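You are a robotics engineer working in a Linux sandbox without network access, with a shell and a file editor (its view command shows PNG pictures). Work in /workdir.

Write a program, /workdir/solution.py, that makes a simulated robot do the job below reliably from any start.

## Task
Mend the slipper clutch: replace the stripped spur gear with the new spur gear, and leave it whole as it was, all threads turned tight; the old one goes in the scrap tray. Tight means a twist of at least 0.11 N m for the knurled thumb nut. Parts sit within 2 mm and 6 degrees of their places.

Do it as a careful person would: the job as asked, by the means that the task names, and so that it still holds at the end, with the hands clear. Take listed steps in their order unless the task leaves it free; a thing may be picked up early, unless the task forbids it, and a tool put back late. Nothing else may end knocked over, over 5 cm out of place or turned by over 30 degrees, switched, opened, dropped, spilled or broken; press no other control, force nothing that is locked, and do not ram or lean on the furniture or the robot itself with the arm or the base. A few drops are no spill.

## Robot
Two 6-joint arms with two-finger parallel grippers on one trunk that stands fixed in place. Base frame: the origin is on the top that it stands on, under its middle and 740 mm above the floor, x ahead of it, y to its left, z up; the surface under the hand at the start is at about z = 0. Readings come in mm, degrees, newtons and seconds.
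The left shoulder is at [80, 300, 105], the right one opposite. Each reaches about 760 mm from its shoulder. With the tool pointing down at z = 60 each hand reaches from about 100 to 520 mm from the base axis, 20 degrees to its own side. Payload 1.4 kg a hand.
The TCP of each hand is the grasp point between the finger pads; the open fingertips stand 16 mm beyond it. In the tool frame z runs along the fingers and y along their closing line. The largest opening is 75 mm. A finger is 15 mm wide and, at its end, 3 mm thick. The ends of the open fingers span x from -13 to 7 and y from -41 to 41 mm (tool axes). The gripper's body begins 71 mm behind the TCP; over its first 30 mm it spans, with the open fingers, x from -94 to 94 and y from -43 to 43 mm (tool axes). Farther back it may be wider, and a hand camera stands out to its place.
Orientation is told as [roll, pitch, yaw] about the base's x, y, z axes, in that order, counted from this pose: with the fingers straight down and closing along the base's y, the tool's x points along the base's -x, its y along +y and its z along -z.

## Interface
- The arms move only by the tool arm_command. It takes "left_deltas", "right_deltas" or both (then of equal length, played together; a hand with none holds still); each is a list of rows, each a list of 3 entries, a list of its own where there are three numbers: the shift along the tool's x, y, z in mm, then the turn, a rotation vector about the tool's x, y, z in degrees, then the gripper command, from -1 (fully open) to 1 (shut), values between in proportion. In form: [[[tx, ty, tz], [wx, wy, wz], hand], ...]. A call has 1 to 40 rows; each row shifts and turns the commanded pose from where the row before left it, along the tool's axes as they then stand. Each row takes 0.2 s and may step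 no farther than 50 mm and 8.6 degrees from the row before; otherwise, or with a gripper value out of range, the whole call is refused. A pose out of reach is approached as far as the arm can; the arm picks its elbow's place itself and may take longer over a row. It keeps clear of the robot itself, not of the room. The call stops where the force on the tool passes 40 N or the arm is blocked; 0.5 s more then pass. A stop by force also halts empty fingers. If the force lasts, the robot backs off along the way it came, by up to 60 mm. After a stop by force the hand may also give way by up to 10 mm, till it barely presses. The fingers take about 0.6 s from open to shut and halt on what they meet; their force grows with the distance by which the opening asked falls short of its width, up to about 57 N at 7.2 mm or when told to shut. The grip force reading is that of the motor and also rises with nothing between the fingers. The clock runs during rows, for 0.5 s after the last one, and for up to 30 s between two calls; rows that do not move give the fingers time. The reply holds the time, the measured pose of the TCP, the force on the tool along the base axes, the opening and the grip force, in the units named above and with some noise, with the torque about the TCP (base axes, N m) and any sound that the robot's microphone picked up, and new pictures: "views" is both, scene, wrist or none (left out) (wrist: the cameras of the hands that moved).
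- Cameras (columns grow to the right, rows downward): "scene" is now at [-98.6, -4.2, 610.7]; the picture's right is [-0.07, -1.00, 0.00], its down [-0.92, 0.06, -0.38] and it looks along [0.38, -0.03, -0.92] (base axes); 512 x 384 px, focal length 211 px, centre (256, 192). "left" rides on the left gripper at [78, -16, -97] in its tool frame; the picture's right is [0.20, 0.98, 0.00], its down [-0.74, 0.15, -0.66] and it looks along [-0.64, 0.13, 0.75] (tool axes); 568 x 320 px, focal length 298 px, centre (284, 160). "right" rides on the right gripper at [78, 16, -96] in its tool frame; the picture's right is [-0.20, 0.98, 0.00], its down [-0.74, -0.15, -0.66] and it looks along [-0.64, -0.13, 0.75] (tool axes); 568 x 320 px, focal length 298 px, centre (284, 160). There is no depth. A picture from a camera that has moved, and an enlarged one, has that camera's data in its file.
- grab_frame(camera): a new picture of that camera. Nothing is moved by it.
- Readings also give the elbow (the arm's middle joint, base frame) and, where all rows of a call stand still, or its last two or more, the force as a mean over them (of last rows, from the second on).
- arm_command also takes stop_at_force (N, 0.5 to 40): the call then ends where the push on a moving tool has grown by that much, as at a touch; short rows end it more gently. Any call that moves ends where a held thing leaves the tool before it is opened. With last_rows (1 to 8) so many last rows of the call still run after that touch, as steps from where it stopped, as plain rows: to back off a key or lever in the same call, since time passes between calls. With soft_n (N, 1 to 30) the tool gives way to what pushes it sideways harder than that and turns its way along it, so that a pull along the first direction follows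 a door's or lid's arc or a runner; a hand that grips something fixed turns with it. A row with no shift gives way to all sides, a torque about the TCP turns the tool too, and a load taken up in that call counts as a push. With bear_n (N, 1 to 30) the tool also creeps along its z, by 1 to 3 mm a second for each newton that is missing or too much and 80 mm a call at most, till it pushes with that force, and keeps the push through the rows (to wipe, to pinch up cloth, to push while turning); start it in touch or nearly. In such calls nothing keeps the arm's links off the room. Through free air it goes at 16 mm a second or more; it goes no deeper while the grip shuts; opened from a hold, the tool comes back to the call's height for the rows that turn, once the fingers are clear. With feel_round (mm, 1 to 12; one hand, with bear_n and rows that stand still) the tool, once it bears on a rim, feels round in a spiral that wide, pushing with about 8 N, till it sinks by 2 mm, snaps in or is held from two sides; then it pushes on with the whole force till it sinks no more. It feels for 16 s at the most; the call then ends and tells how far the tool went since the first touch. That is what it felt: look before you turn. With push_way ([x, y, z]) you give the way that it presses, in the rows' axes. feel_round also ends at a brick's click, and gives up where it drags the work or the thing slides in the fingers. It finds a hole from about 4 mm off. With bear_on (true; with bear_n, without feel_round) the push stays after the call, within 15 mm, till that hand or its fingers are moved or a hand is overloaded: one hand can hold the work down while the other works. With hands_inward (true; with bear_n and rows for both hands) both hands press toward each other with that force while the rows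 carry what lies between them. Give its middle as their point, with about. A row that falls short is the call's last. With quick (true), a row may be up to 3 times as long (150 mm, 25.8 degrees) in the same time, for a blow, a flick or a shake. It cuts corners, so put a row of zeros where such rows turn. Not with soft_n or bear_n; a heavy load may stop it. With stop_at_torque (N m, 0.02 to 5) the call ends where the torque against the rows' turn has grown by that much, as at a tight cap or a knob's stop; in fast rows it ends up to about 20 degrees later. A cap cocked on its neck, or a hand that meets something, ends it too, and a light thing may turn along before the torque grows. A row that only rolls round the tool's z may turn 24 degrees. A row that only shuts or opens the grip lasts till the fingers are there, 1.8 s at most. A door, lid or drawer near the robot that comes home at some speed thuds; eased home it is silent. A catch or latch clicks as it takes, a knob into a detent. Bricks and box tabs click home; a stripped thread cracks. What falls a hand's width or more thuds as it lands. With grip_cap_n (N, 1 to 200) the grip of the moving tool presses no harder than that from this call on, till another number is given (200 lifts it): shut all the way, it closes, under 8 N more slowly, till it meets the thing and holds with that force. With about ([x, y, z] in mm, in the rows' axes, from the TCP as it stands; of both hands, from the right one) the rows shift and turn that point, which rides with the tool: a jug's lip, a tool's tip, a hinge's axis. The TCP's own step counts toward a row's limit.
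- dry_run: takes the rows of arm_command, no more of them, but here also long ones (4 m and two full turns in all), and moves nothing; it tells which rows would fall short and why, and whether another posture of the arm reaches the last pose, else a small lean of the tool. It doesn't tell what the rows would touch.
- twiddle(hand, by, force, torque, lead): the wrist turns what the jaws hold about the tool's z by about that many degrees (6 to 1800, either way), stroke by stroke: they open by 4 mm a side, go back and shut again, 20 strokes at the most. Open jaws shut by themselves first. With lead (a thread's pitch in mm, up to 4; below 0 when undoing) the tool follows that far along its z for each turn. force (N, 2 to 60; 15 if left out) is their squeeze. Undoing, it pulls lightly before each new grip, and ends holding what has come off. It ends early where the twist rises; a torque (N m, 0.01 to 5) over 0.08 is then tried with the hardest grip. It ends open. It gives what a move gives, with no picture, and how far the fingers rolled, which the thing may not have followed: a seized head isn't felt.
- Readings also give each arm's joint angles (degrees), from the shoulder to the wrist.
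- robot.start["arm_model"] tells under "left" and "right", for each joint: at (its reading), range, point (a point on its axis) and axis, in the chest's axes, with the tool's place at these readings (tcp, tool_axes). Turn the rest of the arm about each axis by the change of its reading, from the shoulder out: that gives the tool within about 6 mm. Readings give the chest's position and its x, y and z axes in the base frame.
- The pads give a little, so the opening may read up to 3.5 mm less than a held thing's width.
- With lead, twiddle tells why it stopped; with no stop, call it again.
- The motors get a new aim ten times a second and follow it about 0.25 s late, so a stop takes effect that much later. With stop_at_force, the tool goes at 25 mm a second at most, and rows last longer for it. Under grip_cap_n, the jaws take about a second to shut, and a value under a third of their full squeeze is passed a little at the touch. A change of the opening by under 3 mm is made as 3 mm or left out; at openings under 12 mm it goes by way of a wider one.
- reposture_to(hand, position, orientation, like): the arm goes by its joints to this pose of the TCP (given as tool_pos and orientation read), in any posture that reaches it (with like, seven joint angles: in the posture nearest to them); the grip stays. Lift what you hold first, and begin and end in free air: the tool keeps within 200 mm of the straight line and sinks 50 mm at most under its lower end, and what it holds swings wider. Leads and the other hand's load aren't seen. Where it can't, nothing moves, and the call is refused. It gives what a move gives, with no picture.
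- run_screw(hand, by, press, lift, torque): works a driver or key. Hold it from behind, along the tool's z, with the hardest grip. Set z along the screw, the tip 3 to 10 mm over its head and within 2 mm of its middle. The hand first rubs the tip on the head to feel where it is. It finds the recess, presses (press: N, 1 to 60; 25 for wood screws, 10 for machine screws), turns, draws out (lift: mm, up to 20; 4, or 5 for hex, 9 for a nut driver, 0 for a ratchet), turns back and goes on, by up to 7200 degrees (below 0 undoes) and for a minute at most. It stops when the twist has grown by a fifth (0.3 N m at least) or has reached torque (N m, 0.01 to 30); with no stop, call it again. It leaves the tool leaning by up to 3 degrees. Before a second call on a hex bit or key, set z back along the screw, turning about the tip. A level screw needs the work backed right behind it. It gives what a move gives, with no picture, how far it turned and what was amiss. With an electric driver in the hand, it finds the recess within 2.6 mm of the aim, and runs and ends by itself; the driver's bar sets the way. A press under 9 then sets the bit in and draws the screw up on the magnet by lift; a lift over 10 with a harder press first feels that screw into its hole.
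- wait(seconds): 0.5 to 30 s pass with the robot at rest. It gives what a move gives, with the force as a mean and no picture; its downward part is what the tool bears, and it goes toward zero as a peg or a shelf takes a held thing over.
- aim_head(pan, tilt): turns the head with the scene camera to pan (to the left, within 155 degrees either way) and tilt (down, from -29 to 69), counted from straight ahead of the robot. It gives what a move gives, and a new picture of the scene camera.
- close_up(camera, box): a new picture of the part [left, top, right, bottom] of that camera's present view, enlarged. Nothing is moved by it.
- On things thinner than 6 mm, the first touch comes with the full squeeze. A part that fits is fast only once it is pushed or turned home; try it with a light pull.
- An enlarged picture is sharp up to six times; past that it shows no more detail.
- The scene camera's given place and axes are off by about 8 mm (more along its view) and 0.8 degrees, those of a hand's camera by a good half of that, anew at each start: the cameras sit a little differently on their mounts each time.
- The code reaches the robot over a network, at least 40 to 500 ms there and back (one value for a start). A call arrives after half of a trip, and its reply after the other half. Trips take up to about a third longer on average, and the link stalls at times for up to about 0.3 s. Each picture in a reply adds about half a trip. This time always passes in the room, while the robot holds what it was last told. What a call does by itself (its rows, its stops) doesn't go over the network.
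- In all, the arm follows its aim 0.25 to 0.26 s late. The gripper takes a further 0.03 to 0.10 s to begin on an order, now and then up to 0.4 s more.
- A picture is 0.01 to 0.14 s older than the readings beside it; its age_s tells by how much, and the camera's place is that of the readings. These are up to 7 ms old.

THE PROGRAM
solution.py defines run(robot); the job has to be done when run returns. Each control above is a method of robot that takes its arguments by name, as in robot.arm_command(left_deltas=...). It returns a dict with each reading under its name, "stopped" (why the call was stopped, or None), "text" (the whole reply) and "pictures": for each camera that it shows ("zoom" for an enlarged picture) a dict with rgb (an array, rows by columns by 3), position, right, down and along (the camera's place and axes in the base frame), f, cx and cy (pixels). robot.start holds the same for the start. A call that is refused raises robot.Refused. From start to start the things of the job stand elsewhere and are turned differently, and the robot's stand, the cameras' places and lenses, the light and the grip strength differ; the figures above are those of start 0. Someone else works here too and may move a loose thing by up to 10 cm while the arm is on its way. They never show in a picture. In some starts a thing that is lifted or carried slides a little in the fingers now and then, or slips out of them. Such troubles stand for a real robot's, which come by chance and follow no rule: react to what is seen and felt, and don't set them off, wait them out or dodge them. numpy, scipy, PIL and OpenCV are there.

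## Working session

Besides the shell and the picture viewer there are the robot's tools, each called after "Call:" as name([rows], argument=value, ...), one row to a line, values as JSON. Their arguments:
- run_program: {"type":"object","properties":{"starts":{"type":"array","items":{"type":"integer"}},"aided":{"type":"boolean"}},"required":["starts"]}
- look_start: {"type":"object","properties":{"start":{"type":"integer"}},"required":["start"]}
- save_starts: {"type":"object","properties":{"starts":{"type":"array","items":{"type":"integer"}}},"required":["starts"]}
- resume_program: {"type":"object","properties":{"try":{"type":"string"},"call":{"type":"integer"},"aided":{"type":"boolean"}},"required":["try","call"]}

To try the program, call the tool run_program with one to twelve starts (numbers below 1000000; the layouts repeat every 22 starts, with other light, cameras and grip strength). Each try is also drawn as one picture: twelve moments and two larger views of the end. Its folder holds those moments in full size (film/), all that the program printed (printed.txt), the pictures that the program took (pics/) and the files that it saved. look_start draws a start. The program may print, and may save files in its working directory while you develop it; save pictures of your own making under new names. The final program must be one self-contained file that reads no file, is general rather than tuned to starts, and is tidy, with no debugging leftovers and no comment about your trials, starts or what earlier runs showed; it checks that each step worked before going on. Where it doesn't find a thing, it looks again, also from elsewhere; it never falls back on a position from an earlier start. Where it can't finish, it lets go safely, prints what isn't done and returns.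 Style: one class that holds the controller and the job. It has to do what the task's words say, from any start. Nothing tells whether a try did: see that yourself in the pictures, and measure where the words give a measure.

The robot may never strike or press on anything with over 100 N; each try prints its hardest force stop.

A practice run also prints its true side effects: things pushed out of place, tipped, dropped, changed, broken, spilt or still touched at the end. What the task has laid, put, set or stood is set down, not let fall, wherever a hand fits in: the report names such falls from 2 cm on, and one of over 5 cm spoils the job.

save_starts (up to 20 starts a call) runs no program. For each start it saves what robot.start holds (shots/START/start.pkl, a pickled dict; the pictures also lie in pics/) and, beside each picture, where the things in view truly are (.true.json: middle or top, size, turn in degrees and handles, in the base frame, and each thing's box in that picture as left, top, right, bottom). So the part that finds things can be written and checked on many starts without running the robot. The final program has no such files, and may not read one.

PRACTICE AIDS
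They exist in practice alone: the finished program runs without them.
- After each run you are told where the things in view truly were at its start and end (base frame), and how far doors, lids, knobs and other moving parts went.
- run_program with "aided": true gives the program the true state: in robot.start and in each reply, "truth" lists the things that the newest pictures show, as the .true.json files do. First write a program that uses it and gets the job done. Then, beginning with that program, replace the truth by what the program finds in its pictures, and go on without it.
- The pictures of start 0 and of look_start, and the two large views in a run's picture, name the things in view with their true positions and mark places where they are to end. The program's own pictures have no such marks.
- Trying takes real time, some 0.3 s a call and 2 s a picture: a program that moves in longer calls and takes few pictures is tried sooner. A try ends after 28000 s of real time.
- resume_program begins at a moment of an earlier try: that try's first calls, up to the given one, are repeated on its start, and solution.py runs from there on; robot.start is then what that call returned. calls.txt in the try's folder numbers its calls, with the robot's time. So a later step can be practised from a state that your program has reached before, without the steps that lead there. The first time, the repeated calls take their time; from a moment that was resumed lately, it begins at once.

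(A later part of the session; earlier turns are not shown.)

```bash
cd /workdir && sed -n 1,420p src/e_ctl.py
```

```text
# ---------------------------------------------------------------------------------------------
# The controller and the job
# ---------------------------------------------------------------------------------------------

TIP_AHEAD = 15.7        # of the TCP
FULL_OPENING = 75.0
GRIP_FORCE = 40
HARDEST_GRIP = 200
TRAVEL_HEIGHT = 134.0   # of the lowest point of the hand and its load
STROKE = 200            # of the wrist on the nut
TIGHT_TWIST = 0.22      # N m: twice what is asked, and less than the fingers can give
HEAD_POSES = [(0, 62), (-30, 55), (30, 55)]
SIDES = [0, -25, 25, -50, 50, -75, 75, -95, 95]     # yaws of the hand, from the arm's own plane
LEANS = [0, 8, 16, 24, 32]
RETRIES = 12           # in the whole job
EASY_REACH = 400
MAST_ROOM = 60          # between the gripper's body and the axis of the head's mast

# An arm's errors: joint offsets, joint slack, camera mount, and two landmarks' poses.
OFFSETS, SLACK, MOUNT = slice(0, 6), slice(6, 12), slice(12, 18)
LANDMARKS = {"clutch": slice(18, 24), "thing": slice(24, 30)}
SLACK_SPREAD = np.array([0.15, 0.08, 0.08, 0.25, 0.15, 0.15])
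FIT_FLOOR = variances(0.08, 0.08, 0.15, 0.05, 0.05, 0.05)

CELL = 5.0
TABLE = np.stack(np.meshgrid(np.arange(-200, 700, CELL), np.arange(-700, 700, CELL), 0, indexing="ij"), -1)[:, :, 0]


class ClutchMender:
    """A step that fails raises RuntimeError; it is then tried again from what is seen."""

    def __init__(self, robot):
        self.robot = robot
        self.arms = [self.make_arm(name) for name in ("left", "right")]
        self.arm = self.fitter = self.arms[0]
        self.reply = robot.start
        self.scene = make_view(robot.start["pictures"]["scene"])
        self.bare = np.zeros(TABLE.shape[:2], bool)
        self.clutch_in_scene = None
        self.places = {}        # of the loose things, in the clutch's frame
        self.stack = [OLD_GEAR, PLATE, SPRING, NUT, COVER]
        self.proud = 0.0        # how far the stack's top part stands above its seat
        self.retries = RETRIES

    # ----- Arms and their readings -----

    def make_arm(self, name):
        start = self.robot.start
        chest = pose(start["chest position"])
        chest[:3, :3] = np.array(start["chest axes"]).T
        chain = read_chain(start["arm_model"][name], chest)
        arm = SimpleNamespace(name=name, chain=chain, base=chain["points"][0][:2], grip=-1.0,
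                              errors=np.zeros(12), landmarks={}, held=None, in_hand=None,
                              spread=np.zeros((30, 30)), last_look=chain["at"],
                              blocked=[], at_work=False, knows_mount=False, knows_clutch=False)
        self.note_readings(arm, start)
        arm.aim = arm.read
        arm.home = bearing(arm.read[:2, 3] - arm.base)
        arm.lens = make_view(start["pictures"][name])
        arm.given_mount = inverse(arm.read) @ arm.lens["camera"]
        arm.mount = arm.given_mount
        arm.spread[:18, :18] = variances(*[2.0] * 6, *SLACK_SPREAD, 5, 5, 5, 0.4, 0.4, 0.4)
        return arm

    @staticmethod
    def note_readings(arm, reply):
        arm.read = pose(reply[arm.name + "_tool_pos"])
        arm.read[:3, :3] = Rotation.from_euler("xyz", reply[arm.name + "_orientation"], degrees=True).as_matrix()
        arm.read = arm.read @ POINTING_DOWN
        arm.joints = np.array(reply[arm.name + "_joint angles"])[MOVING_JOINTS]
        ClutchMender.refine_joints(arm)
        arm.width = reply[arm.name + "_gripper_width"]
        arm.push, arm.twist = reply[arm.name + "_ft_force"][2], reply[arm.name + "_ft_torque"][2]

    @staticmethod
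    def refine_joints(arm):
        """The tool's pose is read more finely than the joints are."""
        joints = backward(arm.chain, arm.read, arm.joints)
        if joints is not None:
            arm.joints = joints

    def joint_errors(self):
        return self.arm.errors[OFFSETS] + self.arm.errors[SLACK]

    def tool(self):
        """Where the tool truly is."""
        return forward(self.arm.chain, self.arm.joints + self.joint_errors())[0]

    def outward(self, place):
        return bearing(place[:2, 3] - self.arm.base)

    def distance(self, place, arm=None):
        return norm(place[:2, 3] - (arm or self.arm).base)

    def joints_for(self, tool):
        """The joint readings that put the tool truly there, whether in their range or not."""
        out, sense = self.outward(tool), np.sign(self.arm.chain["axes"][0, 2])
        usual = np.array([sense * out, 10, 100, 60, 90, sense * wrap(out - yaw_of(tool))])
        joints = backward(self.arm.chain, tool, usual)
        return None if joints is None else joints - self.joint_errors()

    def reaches(self, tool):
        joints, (low, high) = self.joints_for(tool), self.arm.chain["range"].T
        return joints is not None and (joints > low + 1.5).all() and (joints < high - 1.5).all()

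    def leant_to_reach(self, tool):
        """The same pose, with the fingers leant outward as far as the wrist's range demands."""
        axis = np.r_[heading(self.outward(tool) - 90), 0]
        for lean in range(0, 62, 2):
            leant = pose(turn=lean * axis) @ tool
            leant[:3, 3] = tool[:3, 3]
            if self.reaches(leant):
                return leant
        return tool

    # ----- Moving -----

    def reading_for(self, tool):
        joints = self.joints_for(tool)
        if joints is None:
            raise RuntimeError("a place is out of reach")
        return forward(self.arm.chain, joints)[0]

    def rows_through(self, aims):
        steps = zip([self.arm.aim, *aims], aims)
        return [[*offset_of(start, end).reshape(2, 3).tolist(), self.arm.grip] for start, end in steps]

    def command(self, aims, pace=30.0, rest=0, **options):
        """Lead the commanded pose through these poses. Tells whether the call was stopped."""
        arm, steps = self.arm, []
        for start, end in zip([arm.aim, *aims], aims):
            offset = offset_of(start, end)
            count = int(max(norm(offset[:3]) / pace, norm(offset[3:]) / 8.4)) + 1
            steps += [between(start, end, (step + 1) / count) for step in range(count)]
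        steps += [[arm.aim, *steps][-1]] * rest
        for first in range(0, len(steps), 40):
            line = steps[first:first + 40]
            self.reply = self.robot.arm_command(**{arm.name + "_deltas": self.rows_through(line)}, **options)
            self.note_readings(arm, self.reply)
            stopped = bool(self.reply["stopped"]) or "out of reach" in self.reply["text"]
            if "on the row's line" in self.reply["text"]:
                arm.aim = nearest_on([arm.aim, *line], arm.read)
            else:
                arm.aim = arm.read if stopped else line[-1]
            self.check_grip()
            if stopped:
                return True
        return False

    def move(self, *tools, **options):
        """Move the tool truly through these poses. Tells whether it was stopped."""
        return self.command([self.reading_for(tool) for tool in tools], **options)

    def go(self, *tools, **options):
        """Move along a way that ought to be free."""
        if self.move(*tools, **options):
            raise RuntimeError("the arm was stopped on its way")

    def allow_for_lag(self):
        """The soft joints rest a little off their aim; count further moves more from where they are."""
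        self.arm.aim = between(self.arm.aim, self.arm.read, 0.6)

    def settle(self, tool):
        """Bring the free tool just to this pose."""
        for _ in range(3):
            miss = offset_of(self.tool(), tool)
            if norm(miss[:3] * (1, 1, 0.7)) < 0.6 and norm(miss[3:5]) < 0.8:
                return
            self.allow_for_lag()
            self.move(tool)

    def lower(self, tool, past=0.0, within=2.5, pace=3):
        """Feel the way down to this pose, or a little past it. Tells whether it came within so much.

        The joints' friction can feel like a touch, so an early touch is tried with more force.
        """
        for force, allowed in ((5, 1.5), (9, within), (14, within), (14, within)):
            touched = self.move(raised(tool, -past), pace=pace, stop_at_force=force)
            if self.tool()[2, 3] < tool[2, 3] + allowed:
                return True
            if not touched:
                self.allow_for_lag()
        return False

    def descend(self, tool):
        """Come down along a way that ought to be free, but may not be."""
        if not self.lower(tool, pace=5):
            self.arm.blocked.append(tool)
            raise RuntimeError("the hand met something on its way down")

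    def hanging(self, tool):
        """How far the fingertips or the held part hang below the TCP."""
        points = [(0, 0, TIP_AHEAD)]
        if self.arm.held:
            points += list(carry(self.arm.in_hand, points_of(self.arm.held.shape)))
        return tool[2, 3] - carry(tool, points)[:, 2].min()

    def route(self, target, radius):
        """Go up, draw in to this radius, swing round the base, reach out and come down."""
        start = self.tool()
        height = TRAVEL_HEIGHT + max(self.hanging(start), self.hanging(target))
        ends = [(self.outward(tool), wrap(yaw_of(tool) - self.outward(tool))) for tool in (start, target)]
        swing = [tool_pose((*(self.arm.base + radius * heading(out)), height), out + side)
                 for out, side in np.linspace(*ends, int(np.ptp(ends, axis=0).max() / 15) + 2)]
        above = [raised(tool, max(0.0, height - tool[2, 3])) for tool in (start, target)]
        path = [start, above[0], *swing, above[1], target]
        return [self.leant_to_reach(between(a, b, share)) for a, b in zip(path, path[1:])
                for share in np.linspace(0, 1, int(norm(offset_of(a, b) * (1, 1, 1, 2, 2, 2)) / 28) + 2)[1:]
                if norm(offset_of(a, b)) > 1]

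    @staticmethod
    def mast_room(tool):
        return min(MAST_ROOM + 15, outside_by(hull_of(carry(tool, GRIPPER_BODY)[:, :2]), np.zeros(2)))

    def plan(self, target, further=()):
        """A way to this pose that is clear of the robot itself, as are the further poses; or None."""
        nearer = min(self.distance(self.tool()), self.distance(target))
        room = min(MAST_ROOM, self.mast_room(self.tool()), self.mast_room(target)) - 8
        for radius in (nearer if apart(self.tool(), target) < 80 else np.clip(nearer, 150, 230), 150, 120):
            try:
                path = self.route(target, radius)
                aims = [self.reading_for(step) for step in path[::-(len(path) // 30 + 1)][::-1] + [target, *further]]
            except RuntimeError:
                continue
            if radius == 120 or all(self.mast_room(step) > room for step in path):
                trial = self.robot.dry_run(**{self.arm.name + "_deltas": self.rows_through(aims)})
                if "every row is in reach" in trial["text"]:
                    return path
        return None

    def travel(self, target):
        path = self.plan(target)
        if path is None:
            raise RuntimeError("there is no clear way for the arm")
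        self.go(*path)

    def hover_over(self, tools, hover):
        """Go to so far above the first of these poses that the hand can come down to, if possible
        with room to spare. Gives the pose's index, or None."""
        for spare, room in ((18, MAST_ROOM + 10), (18, MAST_ROOM), (0, MAST_ROOM), (0, MAST_ROOM / 2)):
            for index, tool in enumerate(tools):
                if self.mast_room(tool) > room and self.reaches(tool):
                    further = [raised(tool, up) @ pose((out, 0, 0)) for up in (hover, 0) for out in (-spare, spare)]
                    path = self.plan(raised(tool, hover), further)
                    if path is not None:
                        self.go(*path)
                        return index
        return None

    def rise(self):
        """Go straight up to the height for travelling."""
        tool = self.tool()
        missing = TRAVEL_HEIGHT + self.hanging(tool) - tool[2, 3]
        if missing > 2:
            self.go(*[self.leant_to_reach(raised(tool, up)) for up in np.linspace(0, missing, int(missing / 20) + 2)[1:]])

    def swing_to(self, out):
        """Draw the hand in, high and close to the arm's base, and swing it round to this bearing."""
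        now = self.outward(self.tool())
        tucked = [tool_pose((*(self.arm.base + 150 * heading(angle)), 220), angle, 28)
                  for angle in np.linspace(now, out, int(abs(out - now) / 8) + 2)]
        if self.arm.at_work:
            self.travel(tucked[0])
        self.go(*tucked)

    def stow(self):
        self.swing_to(self.arm.home)
        self.arm.at_work = False

    # ----- Gripping -----

    def open_to(self, width):
        self.arm.held = None
        self.arm.grip = float(np.clip(1 - 2 * width / FULL_OPENING, -1, 1))
        self.command([], rest=4)

    def open_for(self, width):
        """Set the opening where the fingers are clear of everything."""
        self.rise()
        self.open_to(width)

    def close_on(self, part, place, force=GRIP_FORCE):
        arm = self.arm
        arm.grip = 1.0
        self.command([], rest=6, grip_cap_n=force)
        if not -4 < arm.width - part.width < 2.5:
            raise RuntimeError("the fingers missed the " + part.name)
        arm.held, arm.in_hand = part, inverse(self.tool()) @ place

    def check_grip(self):
        part = self.arm.held
        if part and self.arm.width < part.width - 5:
            self.note_place(part, upright((*self.held_place()[:2, 3], 0)))
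            self.arm.held = None
            raise RuntimeError("the %s slipped out of the fingers" % part.name)

    def held_place(self):
        return self.tool() @ self.arm.in_hand

    def holding_at(self, position, yaw):
        """The pose, with this yaw, in which the tool holds its part upright at this position."""
        tool = inverse(self.arm.in_hand)
        return upright(position, yaw - yaw_of(tool)) @ tool

    @staticmethod
    def grip_on(part, place, yaw, lean=0):
        tips = carry(place, (0, 0, part.tips + lean / 10))
        return tool_pose(tips, yaw, lean) @ pose((0, 0, -TIP_AHEAD))

    # ----- Looking -----

    def lens_of(self, camera):
        return self.scene if camera == "scene" else dict(self.arm.lens, camera=self.tool() @ self.arm.mount)

    def look(self, camera, points, margin, masked=()):
        """An enlarged picture of these points, from the "scene" camera or the one on the "hand"."""
        lens = self.lens_of(camera)
        pixels, border = project(lens, points), margin * scale_at(lens, points.mean(0))
        size = np.array(lens["rgb"].shape[1::-1], float)
        low, high = np.clip(pixels.min(0) - border, 0, size), np.clip(pixels.max(0) + border, 0, size)
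        extent = size * np.clip(((high - low) / size).max(), 0.2, 1.0)
        corner = np.clip((low + high - extent) / 2, 0, size - extent)
        box = [int(round(value)) for value in (*corner, *(corner + extent))]
        reply = self.robot.close_up(camera=camera if camera == "scene" else self.arm.name, box=box)
        view = make_view(reply["pictures"]["zoom"])
        if camera == "hand":
            self.place_view(view)
        view["hidden"] += [hull_of(project(view, body["points"])) for body in masked]
        return view

    def place_view(self, view):
        """Give a hand's view the camera's true place, and mask what the hand and its load hide."""
        arm = self.arm
        arm.read = view["camera"] @ inverse(arm.given_mount)
        self.refine_joints(arm)
        kept = np.exp(-np.abs(arm.joints - arm.last_look) / 8.0)
        arm.last_look = arm.joints
        arm.errors[SLACK] *= kept
        arm.spread[SLACK] *= kept[:, None]
        arm.spread[:, SLACK] *= kept
        arm.spread[SLACK, SLACK] += np.diag((1 - kept ** 2) * SLACK_SPREAD ** 2)
        view["camera"] = self.tool() @ arm.mount
        in_front = finger_shape(arm.width) + (moved(arm.held.shape, arm.in_hand) if arm.held else [])
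        view["hidden"] = [hull_of(project(view, body["points"])) for body in moved(in_front, self.tool())]

    def learn(self, view, thing, expected, slopes, search, slot):
        """Fit a thing where it is expected, and correct the errors that explain the difference.

        If it fits badly, the shift in this slot of the errors is doubted and it is fitted again.
        """
        arm, lever, doubt = self.arm, np.eye(6), np.zeros(30)
        lever[:3, 3:] = np.radians(np.cross(points_of(thing.shape).mean(0), np.eye(3))).T
        doubt[slot][:2] = (search / 2) ** 2
        fits = []
        for prior in (arm.spread, arm.spread + np.diag(doubt)):
            spread = slopes @ prior @ slopes.T + lever @ FIT_FLOOR @ lever.T
            fits.append((*fit_shape(view, thing.shape, expected, spread, search, thing.rough), prior, spread))
            if fits[0][1] > 0.8:
                break
        place, share, information, prior, spread = fits[fits[-1][1] > fits[0][1] + 0.1]
        if share < thing.least_share:
            return False
        gain = prior @ slopes.T
        change = gain @ np.linalg.solve(spread, offset_of(expected, place))
        arm.spread = prior - gain @ np.linalg.solve(np.eye(6) + information @ spread, information) @ gain.T
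        arm.errors += change[:12]
        arm.mount = arm.mount @ pose(*change[MOUNT].reshape(2, 3))
        for name, landmark in arm.landmarks.items():
            arm.landmarks[name] = landmark @ pose(*change[LANDMARKS[name]].reshape(2, 3))
        return True

    @staticmethod
    def apparent_motion(place, axes, points):
        """How a thing seems to move, in its own axes, as the camera turns about these axes."""
        axes, points = axes @ place[:3, :3], carry(inverse(place), points)
        return -np.vstack([np.radians(np.cross(points, axes)).T, axes.T])

    def mount_slopes(self, view, place):
        slopes, camera = np.zeros((6, 30)), view["camera"]
        slopes[:3, 12:15] = -place[:3, :3].T @ camera[:3, :3]
        slopes[:, 15:18] = self.apparent_motion(place, camera[:3, :3].T, np.tile(camera[:3, 3], (3, 1)))
        return slopes

    def sight_fingers(self):
        """Learn the camera's mount from a picture of the open fingers."""
        fingers = make_thing("fingers", finger_shape(self.arm.width), least_share=0.6)
        view = self.look("hand", carry(self.tool(), points_of(fingers.shape[:2])), 12)
        view.update(camera=self.arm.mount, hidden=[])
        self.arm.knows_mount |= self.learn(view, fingers, np.eye(4), self.mount_slopes(view, np.eye(4)), 12, MOUNT)

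    def set_landmark(self, name, place, *spreads):
        arm, slot = self.arm, LANDMARKS[name]
        arm.landmarks[name] = place
        arm.spread[slot], arm.spread[:, slot] = 0, 0
        arm.spread[slot, slot] = variances(*spreads)

    def sight_landmark(self, name, thing, search):
        """Learn the arm's errors and a landmark's place from a picture of it."""
        arm = self.arm
        expected = arm.landmarks[name]
        view = self.look("hand", carry(expected, points_of(thing.shape)), 4 + search)
        slopes = self.mount_slopes(view, expected)
        _, axes, points = forward(arm.chain, arm.joints + self.joint_errors())
        slopes[:, OFFSETS] = slopes[:, SLACK] = self.apparent_motion(expected, axes, points)
        slopes[:, LANDMARKS[name]] = np.eye(6)
        return self.learn(view, thing, expected, slopes, search, LANDMARKS[name])

    def assembly(self):
        """The clutch with the parts that are on it."""
        parts = [body for part in self.stack
                 for body in moved(part.seated, pose((0, 0, part.seat + self.proud * (part is self.stack[-1]))))]
        return make_thing(CLUTCH.name, CLUTCH.shape + parts, CLUTCH.period)

    def sight_clutch(self, search=4):
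        return self.sight_landmark("clutch", self.assembly(), search)

    def sight_held(self):
        """See how the held part lies in the fingers, where it may have slid."""
```

```bash
cd /workdir && sed -n 420,700p src/e_ctl.py
```

```text
        """See how the held part lies in the fingers, where it may have slid."""
        arm, part = self.arm, self.arm.held
        view = self.look("hand", carry(self.held_place(), points_of(part.shape)), 8)
        view.update(camera=arm.mount, hidden=view["hidden"][:4])
        fits = [fit_shape(view, part.shape, arm.in_hand,
                          variances(*[doubt] * 3, 2 * doubt, 2 * doubt, 2 * doubt if part.period else 0.01), 2 * doubt, part.rough)
                for doubt in (1, 4)]
        place, share, _ = fits[fits[1][1] > fits[0][1] + 0.1]
        if share > 0.4:
            arm.in_hand = place

    def sight_on_shaft(self, part, height):
        """A part's pose in the clutch's frame, if it is seen on the shaft at about this height."""
        expected = self.on_shaft(height)
        view = self.look("hand", carry(expected, points_of(part.shape)), 10)
        place, share, _ = fit_shape(view, part.seated, expected,
                                    variances(0.4, 0.4, 4, 0.4, 0.4, 2 if part.period else 0.01), 6, part.rough)
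        return inverse(self.on_shaft(0)) @ place if share > 0.4 else None

    # ----- Finding things -----

    def origin(self, camera="hand"):
        """The clutch's pose as this camera has it. The cameras agree only relative to it."""
        return self.clutch_in_scene if camera == "scene" else self.arm.landmarks["clutch"]

    def place_of(self, thing, camera="hand"):
        return self.origin(camera) @ self.places[thing.name]

    def note_place(self, thing, place, camera="hand"):
        self.places[thing.name] = inverse(self.origin(camera)) @ place

    def map_table(self, pan=0, tilt=62):
        """Note where the scene camera sees bare table. What the arms hide stays as it was."""
        self.scene = make_view(self.robot.aim_head(pan=pan, tilt=tilt)["pictures"]["scene"])
        pixels = project(self.scene, TABLE)
        colours, hidden = sample(self.scene["rgb"], pixels), ~in_picture(self.scene, pixels)
        tones = np.stack([channel_of(colours, name) for name in ("blue", "red", "light")], -1)
        before_robot = ~hidden & (np.linalg.norm(TABLE - (100, 0, 0), axis=-1) < 250)
        alike = np.abs(tones - np.median(tones[before_robot], 0)) < (0.09, 0.07, 0.15)
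        bare = ~hidden & alike[..., 0] & alike[..., 1]
        for arm in self.arms:
            tool, _, joints = forward(arm.chain, arm.joints)
            line = np.vstack([joints[1:], tool[:3, 3]])
            for link in zip(line, line[1:]):
                bulk = np.vstack([end + disc(65, -50, 50) for end in link])
                hidden |= outside_by(hull_of(project(self.scene, bulk)), pixels) < 0
        self.bare = np.where(hidden, self.bare | (bare & alike[..., 2]), bare)

    def may_lie_at(self, part, place):
        """Whether a place, in the clutch's frame, is neither taken nor on something large."""
        covered = 1 - cv2.medianBlur(self.bare.astype(np.uint8), 7)
        large = cv2.morphologyEx(covered, cv2.MORPH_OPEN, cv2.getStructuringElement(cv2.MORPH_ELLIPSE, (31, 31)))
        cell = np.linalg.norm(TABLE - (self.clutch_in_scene @ place)[:3, 3], axis=-1).argmin()
        others = [other for name, other in self.places.items() if name not in (part.name, TRAY.name)]
        return not large.flat[cell] and all(apart(place, other) > 20 for other in others)

    def seek(self, thing, camera, centre, radius):
        """Search round a point, the nearest spots first. Gives the thing's pose, or None."""
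        step, is_part = 0.8 * thing.size, thing.size < 100
        steps = step * np.arange(-int(radius / step + 0.5), int(radius / step + 0.5) + 1)
        cells = np.array(sorted(((x, y, 0) for x in steps for y in steps if np.hypot(x, y) < radius + step / 2),
                                key=norm)) + centre
        lens = self.lens_of(camera)
        cells = cells[in_picture(lens, project(lens, cells))]
        spread = variances(10, 10, 10 if is_part else 0.3, 0.5, 0.5, 10 if thing.period else 0.01)
        tower = moved(self.assembly().shape[1:], self.origin(camera)) if is_part else []
        best, best_share = None, 0.55
        while len(cells) and best_share < 0.78:
            view = self.look(camera, cells[0] + disc(4 * thing.size, 0, 0), 0, tower)
            shown = in_picture(view, project(view, cells), 0.5 * thing.size * scale_at(view, cells[0]))
            shown[0] = True
            guesses = [upright(cell, yaw) for cell in cells[shown] for yaw in range(0, max(thing.period, 1), 18)]
            cells = cells[~shown]
            guesses = [guess for guess in likely_places(view, thing.shape, guesses, 0.6 * step)
                       if not is_part or self.may_lie_at(thing, inverse(self.origin(camera)) @ guess)]
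            for guess in guesses[:2]:
                close = self.look(camera, carry(guess, points_of(thing.shape)), 0.3 * thing.size, tower)
                for turn in range(0, max(thing.period, 1), 180):
                    place, share, _ = fit_shape(close, thing.shape, guess @ upright((0, 0, 0), turn), spread,
                                                0.2 * thing.size, 20 if camera == "scene" else thing.rough + 1)
                    if share > best_share:
                        best, best_share = upright(place[:3, 3], yaw_of(place)), share
                if best_share >= 0.78:
                    break
        return best

    def seek_in_scene(self, thing, centre, radius=520):
        """Search with the head; if need be from other sides and with the arms drawn in."""
        for attempt, (pan, tilt) in enumerate(HEAD_POSES):
            if attempt == 1:
                working = self.arm
                for self.arm in self.arms:
                    self.stow()
                self.arm = working
            self.map_table(pan, tilt)
            place = self.seek(thing, "scene", np.array(centre, float), radius)
            if place is not None:
                return place
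        raise RuntimeError("the %s is not to be found" % thing.name)

    def view_from(self, place, side=0, back=70):
        """A high pose from which the hand's camera overlooks this place."""
        out, beyond = self.outward(place), max(0.0, self.distance(place) - 340)
        yaw = out + side / (1 + beyond / 80)
        back = min(back, self.distance(place) - 150) if side == 0 else back
        return self.leant_to_reach(tool_pose((*(place[:2, 3] - beyond * heading(out) - back * heading(yaw)), 152), yaw))

    def seek_again(self, thing):
        """Find a thing that is not where it was: near there with the hand, else with the head."""
        last = self.place_of(thing)
        for side in (0, 50, -50):
            path = self.plan(self.view_from(last, side))
            if path is not None:
                self.go(*path)
                place = self.seek(thing, "hand", last[:3, 3], 130)
                if place is not None:
                    return self.note_place(thing, place)
        self.stow()
        self.note_place(thing, self.seek_in_scene(thing, self.place_of(thing, "scene")[:3, 3], 300), "scene")
        self.work_with(self.arm)

    def home_in(self, thing, poses_for, hover):
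        """Hover over a loose thing and see just where it is. Gives the pose to come down to.

        poses_for lists the poses that would do for a place of the thing, the best first.
        """
        for _ in range(3):
            place = self.place_of(thing)
            choice = self.hover_over(poses_for(place), hover)
            if choice is None:
                raise RuntimeError("the %s is out of reach" % thing.name)
            self.set_landmark("thing", place, 15, 15, 10 if place[2, 3] > 6 else 3, 0.1, 0.1,
                              5 if thing.period else 0.01)
            if self.sight_landmark("thing", thing, 30):
                self.note_place(thing, self.arm.landmarks["thing"])
                return lambda: poses_for(self.arm.landmarks["thing"])[choice]
            self.seek_again(thing)
        raise RuntimeError("the %s is not where it seemed to be" % thing.name)

    def free_spots(self, part):
        """Places on the bare table where this arm can lay a part down, the best first."""
        def distance_to(point):
            return np.linalg.norm(table - point[:2], axis=-1)

        self.map_table()
        table = carry(self.origin() @ inverse(self.origin("scene")), TABLE)[..., :2]
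        room = cv2.distanceTransform(self.bare.astype(np.uint8), cv2.DIST_L2, 5) * CELL
        reach, from_shaft = distance_to(self.arm.base), distance_to(self.origin()[:3, 3])
        margins = [room - 22 - part.size / 2, reach - 140, from_shaft - 135, table[..., 0] - self.arm.base[0] + 50]
        margins += [distance_to(tool[:3, 3]) - 35 for tool in self.arm.blocked]
        for other in (COVER, NUT, SPRING, PLATE, NEW_GEAR):
            if other is not part and other.name in self.places:
                gap = 85 if COVER.name in (part.name, other.name) else 50
                margins.append(distance_to(self.place_of(other)[:3, 3]) - gap)
        margin = np.min(margins, 0)
        strain = np.maximum(reach - 310, 0) + np.maximum(distance_to(self.fitter.base) - EASY_REACH + 30, 0)
        merit = np.where(margin > 0, np.minimum(margin, 25) - 0.03 * from_shaft - 0.5 * strain, -np.inf)
        spots = []
        while merit.max() > -60 and len(spots) < 10:
            spots.append(np.r_[table[np.unravel_index(merit.argmax(), merit.shape)], 0])
            merit[distance_to(spots[-1]) < 30] = -np.inf
        return spots

    # ----- Getting an arm ready -----

    def work_with(self, arm):
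        """Put the other arm away, and bring this one round to the clutch."""
        if arm is not self.arm and self.arm.at_work:
            self.stow()
        self.arm = arm
        if not arm.at_work:
            if not arm.knows_mount:
                self.swing_to(arm.home)
                self.sight_fingers()
            self.swing_to(self.outward(self.clutch_in_scene))
            arm.at_work = True
        if not arm.knows_clutch:
            self.calibrate()

    def calibrate(self):
        """Learn the arm's errors and the clutch's place from views of it from several sides."""
        arm, clutch = self.arm, self.clutch_in_scene
        if not arm.held:
            self.open_for(FULL_OPENING)
            self.sight_fingers()
        self.set_landmark("clutch", upright((*clutch[:2, 3], 0), yaw_of(clutch)), 12, 12, 0.1, 0.05, 0.05, 3)
        seen = 0
        for side, back in ((0, 70), (40, 30), (70, 45), (-40, 30), (-70, 45)):
            self.go(self.view_from(self.on_shaft(0), side, back))
            if not arm.knows_mount:
                self.sight_fingers()
            seen += self.sight_clutch(6 if seen else 60)
        arm.knows_clutch = seen >= 3 and arm.knows_mount
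        if not arm.knows_clutch:
            self.find_clutch()
            raise RuntimeError("the hand's camera could not be set against the clutch")

    def find_clutch(self):
        if self.arm.at_work:
            self.stow()
        self.clutch_in_scene = self.seek_in_scene(self.assembly(), (200, 0, 0))

    # ----- Work on the table -----

    def pick_up(self, part):
        def grips(place):
            yaws = [yaw_of(place) + self.grip_turn(part)] if part.period else self.outward(place) + np.array(SIDES)
            tried = [yaw_of(tool) for tool in self.arm.blocked if apart(tool, place) < 25]
            untried = [yaw for yaw in yaws if all(abs(wrap(2 * (yaw - other))) > 70 for other in tried)]
            return [self.grip_on(part, place, yaw, lean) for lean in LEANS for yaw in untried or yaws]

        self.open_for(part.width + 18)
        grip = self.home_in(part, grips, part.height + 35)
        self.descend(self.leant_to_reach(raised(grip(), part.height + 6)))
        self.descend(raised(grip(), 5))
        self.settle(raised(grip(), 5))
        if not self.sight_landmark("thing", part, 6):
            raise RuntimeError("the %s is not between the fingers" % part.name)
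        self.lower(grip())
        self.close_on(part, self.arm.landmarks["thing"])
        self.go(raised(grip(), 12), pace=4)
        self.sight_held()

    def grip_turn(self, part):
        """The hand's yaw, counted from the clutch's, for a part on the shaft."""
        turn = wrap(self.outward(self.on_shaft(0)) - yaw_of(self.on_shaft(0)))
        flip = 180 * round(turn / 180)
        return flip + np.clip(turn - flip, -part.leeway, part.leeway)

    def set_down(self, tool):
        """Lower the held part till it stands, at about this pose of the tool, and let go."""
        part = self.arm.held
        self.go(self.leant_to_reach(raised(tool, 12)))
        if not self.lower(tool, past=6, within=7):
            self.arm.blocked.append(tool)
            self.rise()
            raise RuntimeError("the %s found no footing" % part.name)
        place = self.held_place()
        self.note_place(part, upright(place[:3, 3], yaw_of(place)))
        self.move(raised(self.tool(), 1))
        self.open_to(part.width + 14)
        self.move(self.leant_to_reach(raised(self.tool(), part.height + 15)), pace=12)

    def lay_aside(self, part):
        spots = [(spot, bearing(spot[:2] - self.arm.base)) for spot in self.free_spots(part)]
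        choice = self.hover_over([self.holding_at(*spot) for spot in spots], 25)
        if choice is None:
            raise RuntimeError("there is no room for the " + part.name)
        self.sight_held()
        self.set_down(self.holding_at(*spots[choice]))

    def scrap(self, part):
        def poses(tray):
            yaws = self.outward(tray) + np.array(SIDES)
            floors = [carry(tray, (0, 0, TRAY_FLOOR)) + (*(-7 * heading(yaw)), 0) for yaw in yaws]
            return [self.leant_to_reach(self.holding_at(floor, yaw)) for floor, yaw in zip(floors, yaws)]

        tool = self.home_in(TRAY, poses, 70)
        self.go(self.leant_to_reach(raised(tool(), 35)))
        self.sight_held()
        if not self.sight_landmark("thing", TRAY, 6):
            raise RuntimeError("the scrap tray is not under the hand")
        self.set_down(tool())
        self.go(self.leant_to_reach(raised(self.tool(), 45)))
        self.sight_landmark("thing", TRAY, 15)
        place = self.seek(part, "hand", self.place_of(part)[:3, 3], 0)
        if place is None or apart(place, self.arm.landmarks["thing"]) > 40:
            raise RuntimeError("the %s is not seen in the tray" % part.name)

    # ----- Work on the shaft -----

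    def on_shaft(self, height):
        return raised(self.origin(), height)

    def shaft_yaw(self, part):
        return yaw_of(self.on_shaft(0)) + self.grip_turn(part)

    def held_on_shaft(self, height, turn=0):
        """The tool's pose for holding its part on the shaft's axis at this height."""
        part = self.arm.held
        if part.period:
```

```bash
cd /workdir && sed -n 700,953p src/e_ctl.py; cat devwrap.py mk.sh full.py lg.sh tmp/ed.py
```

```text
        if part.period:
            return self.on_shaft(height) @ inverse(self.arm.in_hand)
        return self.holding_at(self.on_shaft(height)[:3, 3], self.shaft_yaw(part) + turn)

    def held_height(self):
        return self.held_place()[2, 3]

    def travel_over_shaft(self, tool):
        self.travel(tool)
        if not (self.sight_clutch() or self.sight_clutch(20)):
            self.arm.knows_clutch = False
            raise RuntimeError("the clutch is not where it was")

    def hover_over_stack(self, part):
        self.open_for(part.width + 14)
        self.travel_over_shaft(self.grip_on(part, self.on_shaft(TRAVEL_HEIGHT - part.tips), self.shaft_yaw(part)))

    def take_off(self, part):
        def grip():
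            return self.grip_on(part, self.on_shaft(height), self.shaft_yaw(part))

        height = part.seat + self.proud
        self.hover_over_stack(part)
        self.descend(raised(grip(), 4))
        self.sight_clutch()
        self.lower(grip())
        self.settle(grip())
        if part is NUT:
            self.unscrew(height)
        else:
            self.close_on(part, self.on_shaft(height))
        self.stack.pop()
        self.proud = 0.0
        self.go(self.held_on_shaft(SHAFT_TOP + 5, wrap(yaw_of(self.tool()) - self.shaft_yaw(part))), pace=4)
        self.sight_held()

    def bring_over_shaft(self, turn=0):
        self.travel_over_shaft(self.held_on_shaft(SHAFT_TOP + 8, turn))
        self.sight_held()
        self.go(self.held_on_shaft(SHAFT_TOP + 3, turn))
        self.settle(self.held_on_shaft(SHAFT_TOP + 3, turn))

    def lower_onto_shaft(self, seat, turn=0):
        """Lower the held part till it rests at about this height, feeling round any step."""
        shifts = [np.zeros(2), *ring(0.9, count=4), *ring(1.8, count=6), *ring(2.8, count=6)]
        for shift in shifts:
            aside = pose((*shift, 0))
            if shift.any():
                height = self.held_height()
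                self.move(aside @ self.held_on_shaft(height + 1.5, turn))
            if self.lower(aside @ self.held_on_shaft(seat, turn), past=4, within=3):
                return
        raise RuntimeError("the %s would not go on the shaft" % self.arm.held.name)

    def let_go_on_shaft(self, part):
        """Let go, draw back and see that the part is on its seat."""
        self.open_to(part.width + 16)
        if part not in self.stack:
            self.stack.append(part)
        self.places.pop(part.name, None)
        self.rise()
        self.sight_clutch()
        seen = self.sight_on_shaft(part, part.seat)
        if seen is None or abs(seen[2, 3] - part.seat) > 0.3 + part.rough:
            raise RuntimeError("the %s does not sit right" % part.name)

    def slide_on(self, part):
        self.bring_over_shaft()
        self.lower_onto_shaft(part.seat)
        self.let_go_on_shaft(part)

    def snap_on(self, part):
        self.bring_over_shaft()
        for height in (88, 71):
            self.descend(self.held_on_shaft(height))
            self.sight_clutch()
            self.sight_held()
        self.go(self.held_on_shaft(69))
        self.settle(self.held_on_shaft(69))
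        self.lower_onto_shaft(part.seat)
        self.command([], rest=2, grip_cap_n=HARDEST_GRIP)
        for depth in range(2, 18, 2):
            self.move(self.held_on_shaft(part.seat - depth), rest=3)
            if "snap" in self.reply["text"] or self.arm.push > 30:
                break
        self.move(self.held_on_shaft(part.seat - 1))
        self.let_go_on_shaft(part)

    # ----- The nut -----

    def nut_grip(self, height, turn):
        return self.grip_on(NUT, self.on_shaft(height), self.shaft_yaw(NUT) + turn)

    def wrist_turn(self):
        return wrap(yaw_of(self.tool()) - self.shaft_yaw(NUT))

    def grip_nut_anew(self, height, turn, force=GRIP_FORCE):
        self.open_to(NUT.width + 10)
        self.go(*[self.nut_grip(height, angle) for angle in np.linspace(self.wrist_turn(), turn, 26)[1:]])
        self.settle(self.nut_grip(height, turn))
        self.close_on(NUT, self.on_shaft(height), force)

    def turn_nut(self, height, to, **options):
        """Turn the gripped nut along its thread. Gives its new height and whether it stopped."""
        start = self.wrist_turn()
        angles = np.linspace(start, to, int(abs(to - start) / 8) + 2)[1:]
        stopped = self.move(*[self.nut_grip(height + PITCH * (angle - start) / 360, angle) for angle in angles],
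                            rest=4, **options)
        return height + PITCH * (self.wrist_turn() - start) / 360, stopped

    def nut_is_loose(self):
        """Try the gripped nut with a light pull; it is left lifted only if it came along."""
        before, aim = self.tool()[2, 3], self.arm.aim
        self.command([raised(aim, 4.5)])
        if self.tool()[2, 3] - before > 2.8:
            return True
        self.command([aim])
        return False

    def unscrew(self, height):
        for stroke in range(22):
            self.grip_nut_anew(height, -STROKE / 2, GRIP_FORCE if stroke else HARDEST_GRIP)
            height = min(self.turn_nut(height, STROKE / 2)[0], THREAD_START)
            if self.nut_is_loose():
                return
        raise RuntimeError("the nut does not come off")

    def screw_on(self, part):
        self.bring_over_shaft(STROKE / 2)
        self.lower_onto_shaft(THREAD_START - 1.8, STROKE / 2)
        height, caught, drags = THREAD_START, False, [0.0]
        for _ in range(24):
            bias = 0 if caught else 1.0
            height, stopped = self.turn_nut(height - bias, -STROKE / 2, stop_at_torque=0.12)
            height = max(height + bias, NUT.seat)
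            if not caught:
                caught = not self.nut_is_loose()
                if caught:
                    self.stack.append(NUT)
                else:
                    height = THREAD_START
                    self.lower_onto_shaft(THREAD_START - 1.8, self.wrist_turn())
            if not stopped:
                drags.append(self.arm.twist)
            elif caught and self.tighten(height, np.median(drags)):
                break
            self.grip_nut_anew(height, STROKE / 2)
        else:
            raise RuntimeError("the nut does not come tight")
        self.let_go_on_shaft(NUT)

    def tighten(self, height, drag):
        """Turn on in small steps till the twist, less the wrist's drag, is twice read as tight."""
        self.grip_nut_anew(height, 40, HARDEST_GRIP)
        tight = 0
        for turn in range(35, -45, -5):
            self.move(self.nut_grip(height, turn), rest=5)
            tight = tight + 1 if self.arm.twist - drag > TIGHT_TWIST else 0
            if tight == 2:
                return True
        return False

    # ----- The job -----

    def survey(self):
        """Find the things. Gives the arm for the work and the one for the stripped gear."""
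        self.find_clutch()
        for thing, height in ((TRAY, 0), (NEW_GEAR, 20)):
            self.note_place(thing, self.seek_in_scene(thing, (*self.clutch_in_scene[:2, 3], height)), "scene")
        nearest = min(self.distance(self.clutch_in_scene, arm) for arm in self.arms)
        able = [arm for arm in self.arms if self.distance(self.clutch_in_scene, arm) <= max(nearest, 355)]
        return [min(able, key=lambda arm: self.distance(self.place_of(thing, "scene"), arm)) for thing in (NEW_GEAR, TRAY)]

    def handle(self, arm, part, deliver):
        """Take a part from wherever it is, and deliver it."""
        astray = False
        while True:
            try:
                self.work_with(arm)
                if not arm.held:
                    if astray:
                        self.recover(part)
                    if part in self.stack:
                        self.take_off(part)
                    else:
                        self.bring_near(arm, part)
                        self.work_with(arm)
                        self.pick_up(part)
                return deliver(part)
            except (RuntimeError, self.robot.Refused) as trouble:
                if self.arm.held in self.stack or not self.arm.held and self.arm.grip == 1:
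                    self.open_to(self.arm.width + 14)
                if not self.retries:
                    raise
                print("Trying again:", trouble)
                self.retries, astray = self.retries - 1, True

    def bring_near(self, arm, part):
        """If a part lies too far off for this arm, the other one lays it nearer."""
        place = self.place_of(part, "scene")
        nearer = min(self.arms, key=lambda other: self.distance(place, other))
        if nearer is not arm and self.distance(place, arm) > EASY_REACH:
            self.handle(nearer, part, self.lay_aside)

    def recover(self, part):
        """Find out where a part has got to: on the shaft, or elsewhere."""
        if part in self.stack:
            self.stack.pop()
            self.note_place(part, self.on_shaft(0))
        self.proud = 0.0
        if apart(self.place_of(part), self.on_shaft(0)) < 50:
            self.hover_over_stack(part)
            for height in np.arange(part.seat, SHAFT_TOP + 2, 5):
                seen = self.sight_on_shaft(part, height)
                if seen is not None and seen[2, 3] > part.seat - 1.7:
                    self.stack.append(part)
                    self.proud = max(0.0, seen[2, 3] - part.seat)
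                    return
        self.open_for(FULL_OPENING)
        self.seek_again(part)

    def withdraw(self):
        """Leave the hands empty and clear."""
        try:
            if self.arm.held:
                self.lay_aside(self.arm.held)
            if self.arm.at_work:
                self.stow()
        except (RuntimeError, self.robot.Refused) as trouble:
            print("The hand is not clear:", trouble)

    def mend(self):
        steps = [(part, self.lay_aside, "taken off") for part in (COVER, NUT, SPRING, PLATE)]
        steps += [(OLD_GEAR, self.scrap, "put in the scrap tray")]
        steps += [(part, self.slide_on, "put on") for part in (NEW_GEAR, PLATE, SPRING)]
        steps += [(NUT, self.screw_on, "screwed on tight"), (COVER, self.snap_on, "snapped on")]
        try:
            self.fitter, scrapper = self.survey()
            self.bring_near(self.fitter, NEW_GEAR)
            while steps:
                part, deliver, _ = steps[0]
                self.handle(scrapper if part is OLD_GEAR else self.fitter, part, deliver)
                steps.pop(0)
        except (RuntimeError, self.robot.Refused) as trouble:
            print("Giving up:", trouble)
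        self.withdraw()
        for part, _, state in steps:
            print("Not done: the %s is not %s." % (part.name, state))
        if not steps:
            print("The clutch is mended.")


def run(robot):
    ClutchMender(robot).mend()


# ======================= dev wrapper =======================
import pickle as _pk, time as _tm, sys as _sys
np.set_printoptions(precision=2, suppress=True, linewidth=200)
_LAST = {}; _LOG = open('log.txt', 'w'); _N = [0]; _FITS = [0]; _CLK = [0.0]
def log(*a): print('[%d %.0fs]' % (_N[0], _CLK[0]), *a, file=_LOG, flush=True)
def P6(T): return np.r_[T[:3, 3], turn_of(T)]
def T6(T): return np.r_[T[:3, 3], yaw_of(T), turn_of(inverse(upright((0,0,0),yaw_of(T))) @ T @ POINTING_DOWN)[:2]]
class _Robot:
    def __init__(s, r): s._r = r; s.start = r.start; s.Refused = r.Refused; s.job = None; s.truth = r.start.get('truth'); s.moves = []
    def __getattr__(s, n):
        f = getattr(s._r, n)
        def g(**k):
            r = f(**k); _N[0] += 1; _CLK[0] = r.get('clock', _CLK[0])
            if r.get('truth'):
                s.truth = r['truth']
                for t in s.truth:
                    if 'centre' in t and not (s.job and s.job.arm.held and s.job.arm.held.name.split()[-1] == t['name'].split()[-1]):
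                        v = (t['centre'], t['yaw'], t['tilt']); o = _LAST.get(t['name'])
                        if o is None or np.abs(np.subtract(o[0], v[0])).max() > 1.5 or o[2] != v[2]:
                            if o: log('TRUTH', t['name'], o, '->', v)
                            _LAST[t['name']] = v
            if n not in ('close_up', 'grab_frame'):
                h = s.job.arm.name if s.job and s.job.arm else 'right'
                o = {a: (len(b) if a.endswith('deltas') else b) for a, b in k.items()}
                ex = [l for l in r['text'].split('\n') if not l.startswith(('left', 'right_', 'right j', 'chest', 'head', 'clock')) and l.strip()]
                if h + '_tool_pos' in r:
                    log(n[:7], o, r[h + '_tool_pos'], r[h + '_orientation'], 'F', r[h + '_ft_force'], 'T', r[h + '_ft_torque'], 'w', r[h + '_gripper_width'], r[h + '_finger_force'], r['stopped'] or '', ex or '')
                    if s.job and s.job.arm: s.moves.append((_N[0], h, s.job.arm.aim.copy(), {a: b for a, b in r.items() if a.startswith(h)}, o, r['stopped']))
                else: log(n, o, ex)
            return r
        return g
def _draw(view, shape, place):
    im = view['rgb'][:, :, ::-1]; im = cv2.convertScaleAbs(im, alpha=min(2.5, 130 / im.mean()))
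    marks = outline_marks(view, shape, place, 6)
    if marks:
        off, tr = edge_offsets(view, marks, 3); at = np.vstack([m[2] for m in marks])
        for a, o, t in zip(at, off, tr): cv2.circle(im, tuple(np.round(a * 16).astype(int)), 14, (0, 255, 0) if t > 0.2 and abs(o) < 1.6 else (255, 0, 255), -1, cv2.LINE_AA, 4)
    for h in view['hidden']: cv2.polylines(im, [np.round(np.clip(h,-1e4,1e4)).astype(np.int32)], True, (0, 128, 255), 1)
    return im
_mv = make_view
def make_view(picture):
    v = _mv(picture); v['raw'] = picture['rgb']; v['n'] = _N[0]; v['given'] = v['camera'].copy(); return v
_fit = fit_shape
def fit_shape(view, shape, guess, spread, search, rough):
    place, share, info = _fit(view, shape, guess, spread, search, rough); _FITS[0] += 1; views = [view]
    who = '<'.join([n for n in (_sys._getframe(i).f_code.co_name for i in range(1, 5)) if n not in ('learn', 'fit_shape', 'g', 'sight_landmark', '<listcomp>')][:2])
    name = 'f%03d' % _FITS[0]; c = pose(shape[-1]['points'].mean(0))
    log(name, who, 'share %.2f' % share, 'moved', offset_of(guess @ c, place @ c), 'at', np.r_[place[:3, 3], yaw_of(place)].round(1))
    im = _draw(views[0], shape, place); cv2.putText(im, '%s [%d] %.2f' % (name, _N[0], share), (3, 14), 0, 0.5, (0, 255, 255), 1)
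    cv2.imwrite(name + '.jpg', im, [1, 88])
    _pk.dump(dict(view={k: v for k, v in views[0].items() if k != 'rgb' and isinstance(k, str)}, shape=shape, guess=guess, spread=spread, search=search, rough=rough, place=place, share=share, who=who), open(name + '.pkl', 'wb'))
    return place, share, info
def checkpoint(job, tag):
    st = {k: v for k, v in job.__dict__.items() if k not in ('robot', 'reply')}
    parts = {id(v): k for k, v in globals().items() if isinstance(v, SimpleNamespace) and k.isupper()}
    class Pk(_pk.Pickler):
        def persistent_id(s, o): return parts.get(id(o))
    with open('ck_%d_%s.pkl' % (_N[0], tag), 'wb') as f: Pk(f).dump((st, _N[0], _FITS[0]))
    log('CHECKPOINT', tag)
def restore(robot, path):
    class Up(_pk.Unpickler):
        def persistent_load(s, i): return globals()[i]
    job = ClutchMender.__new__(ClutchMender); st, _N[0], _FITS[0] = Up(open(path, 'rb')).load(); job.__dict__.update(st)
    job.robot = _Robot(robot); job.robot.job = job; return job
def fresh(robot):
    r = _Robot(robot); job = ClutchMender(r); r.job = job; return job
def done(job): _pk.dump(job.robot.moves, open('moves.pkl', 'wb'))
def true_of(job, name): return [t for t in job.robot.truth if t['name'] == name and 'centre' in t][0]

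def _trace(name, after=None):
    f = getattr(ClutchMender, name)
    def g(self, *a, **k):
        if name == 'handle': checkpoint(self, a[1].name.split()[-1])
        if name == 'recover': checkpoint(self, 'recover')
        log('>>>', name, *[x.name for x in a if hasattr(x, 'name')])
        try: r = f(self, *a, **k)
        except RuntimeError as e: log('!!!', name, e); raise
        if after: log('<<<', name, after(self, r))
        return r
    setattr(ClutchMender, name, g)
_where = lambda j, r: P6(inverse(j.on_shaft(0)) @ j.held_place())
for _n in 'handle take_off pick_up lay_aside scrap slide_on screw_on snap_on recover'.split(): _trace(_n)
def _truths(j): return [(t['name'], t['centre'], t['yaw'], t['tilt']) for t in j.robot.truth or [] if 'centre' in t and t['name'] not in ('leaflet', 'duct tape')]
_trace('seek_again')
_trace('seek', lambda j, r: None if r is None else P6(r)); _trace('tighten', lambda j, r: r); _trace('nut_is_loose', lambda j, r: r)
_trace('lower_onto_shaft', _where); _trace('sight_on_shaft', lambda j, r: None if r is None else P6(r))
_trace('calibrate', lambda j, r: (j.arm.errors[:6], offset_of(j.arm.given_mount, j.arm.mount), P6(j.on_shaft(0))))
_trace('map_table', lambda j, r: cv2.imwrite('map%d.png' % _N[0], np.hstack([cv2.resize(j.scene['raw'][:, :, ::-1], (480, 360)), cv2.resize(np.dstack([j.bare[::-1, ::-1]] * 3).astype(np.uint8) * 255, (560, 360))])))
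#!/bin/bash
cat src/*.py devwrap.py > solution.py; cat >> solution.py; python3 -m py_compile solution.py
def run(robot):
    job = fresh(robot)
    job.mend(); print('calls', _N[0])
#!/bin/bash
# lg.sh RUN_startN [grep-regex]
sed "s/'right_deltas': /R/; s/'left_deltas': /L/; s/arm_com //; s/stopped in row/STOP/; s/the force on the tool changed by as much as was.*asked/F/; s/; the commanded pose.*//; s/sight_//g; s/  */ /g" runs/$1/log.txt | grep -E "${2:-.}" | cut -c1-${W:-170}
def load(p):
    global s,P
    P=p; s=open(p).read()
def save(): open(P,'w').write(s)
def rep(a,b,n=1):
    global s
    assert s.count(a)==n,(s.count(a),a)
    s=s.replace(a,b)
def cut(a,b,new):
    global s
    i=s.index(a); j=s.index(b,i) if b else len(s); s=s[:i]+new+s[j:]
```

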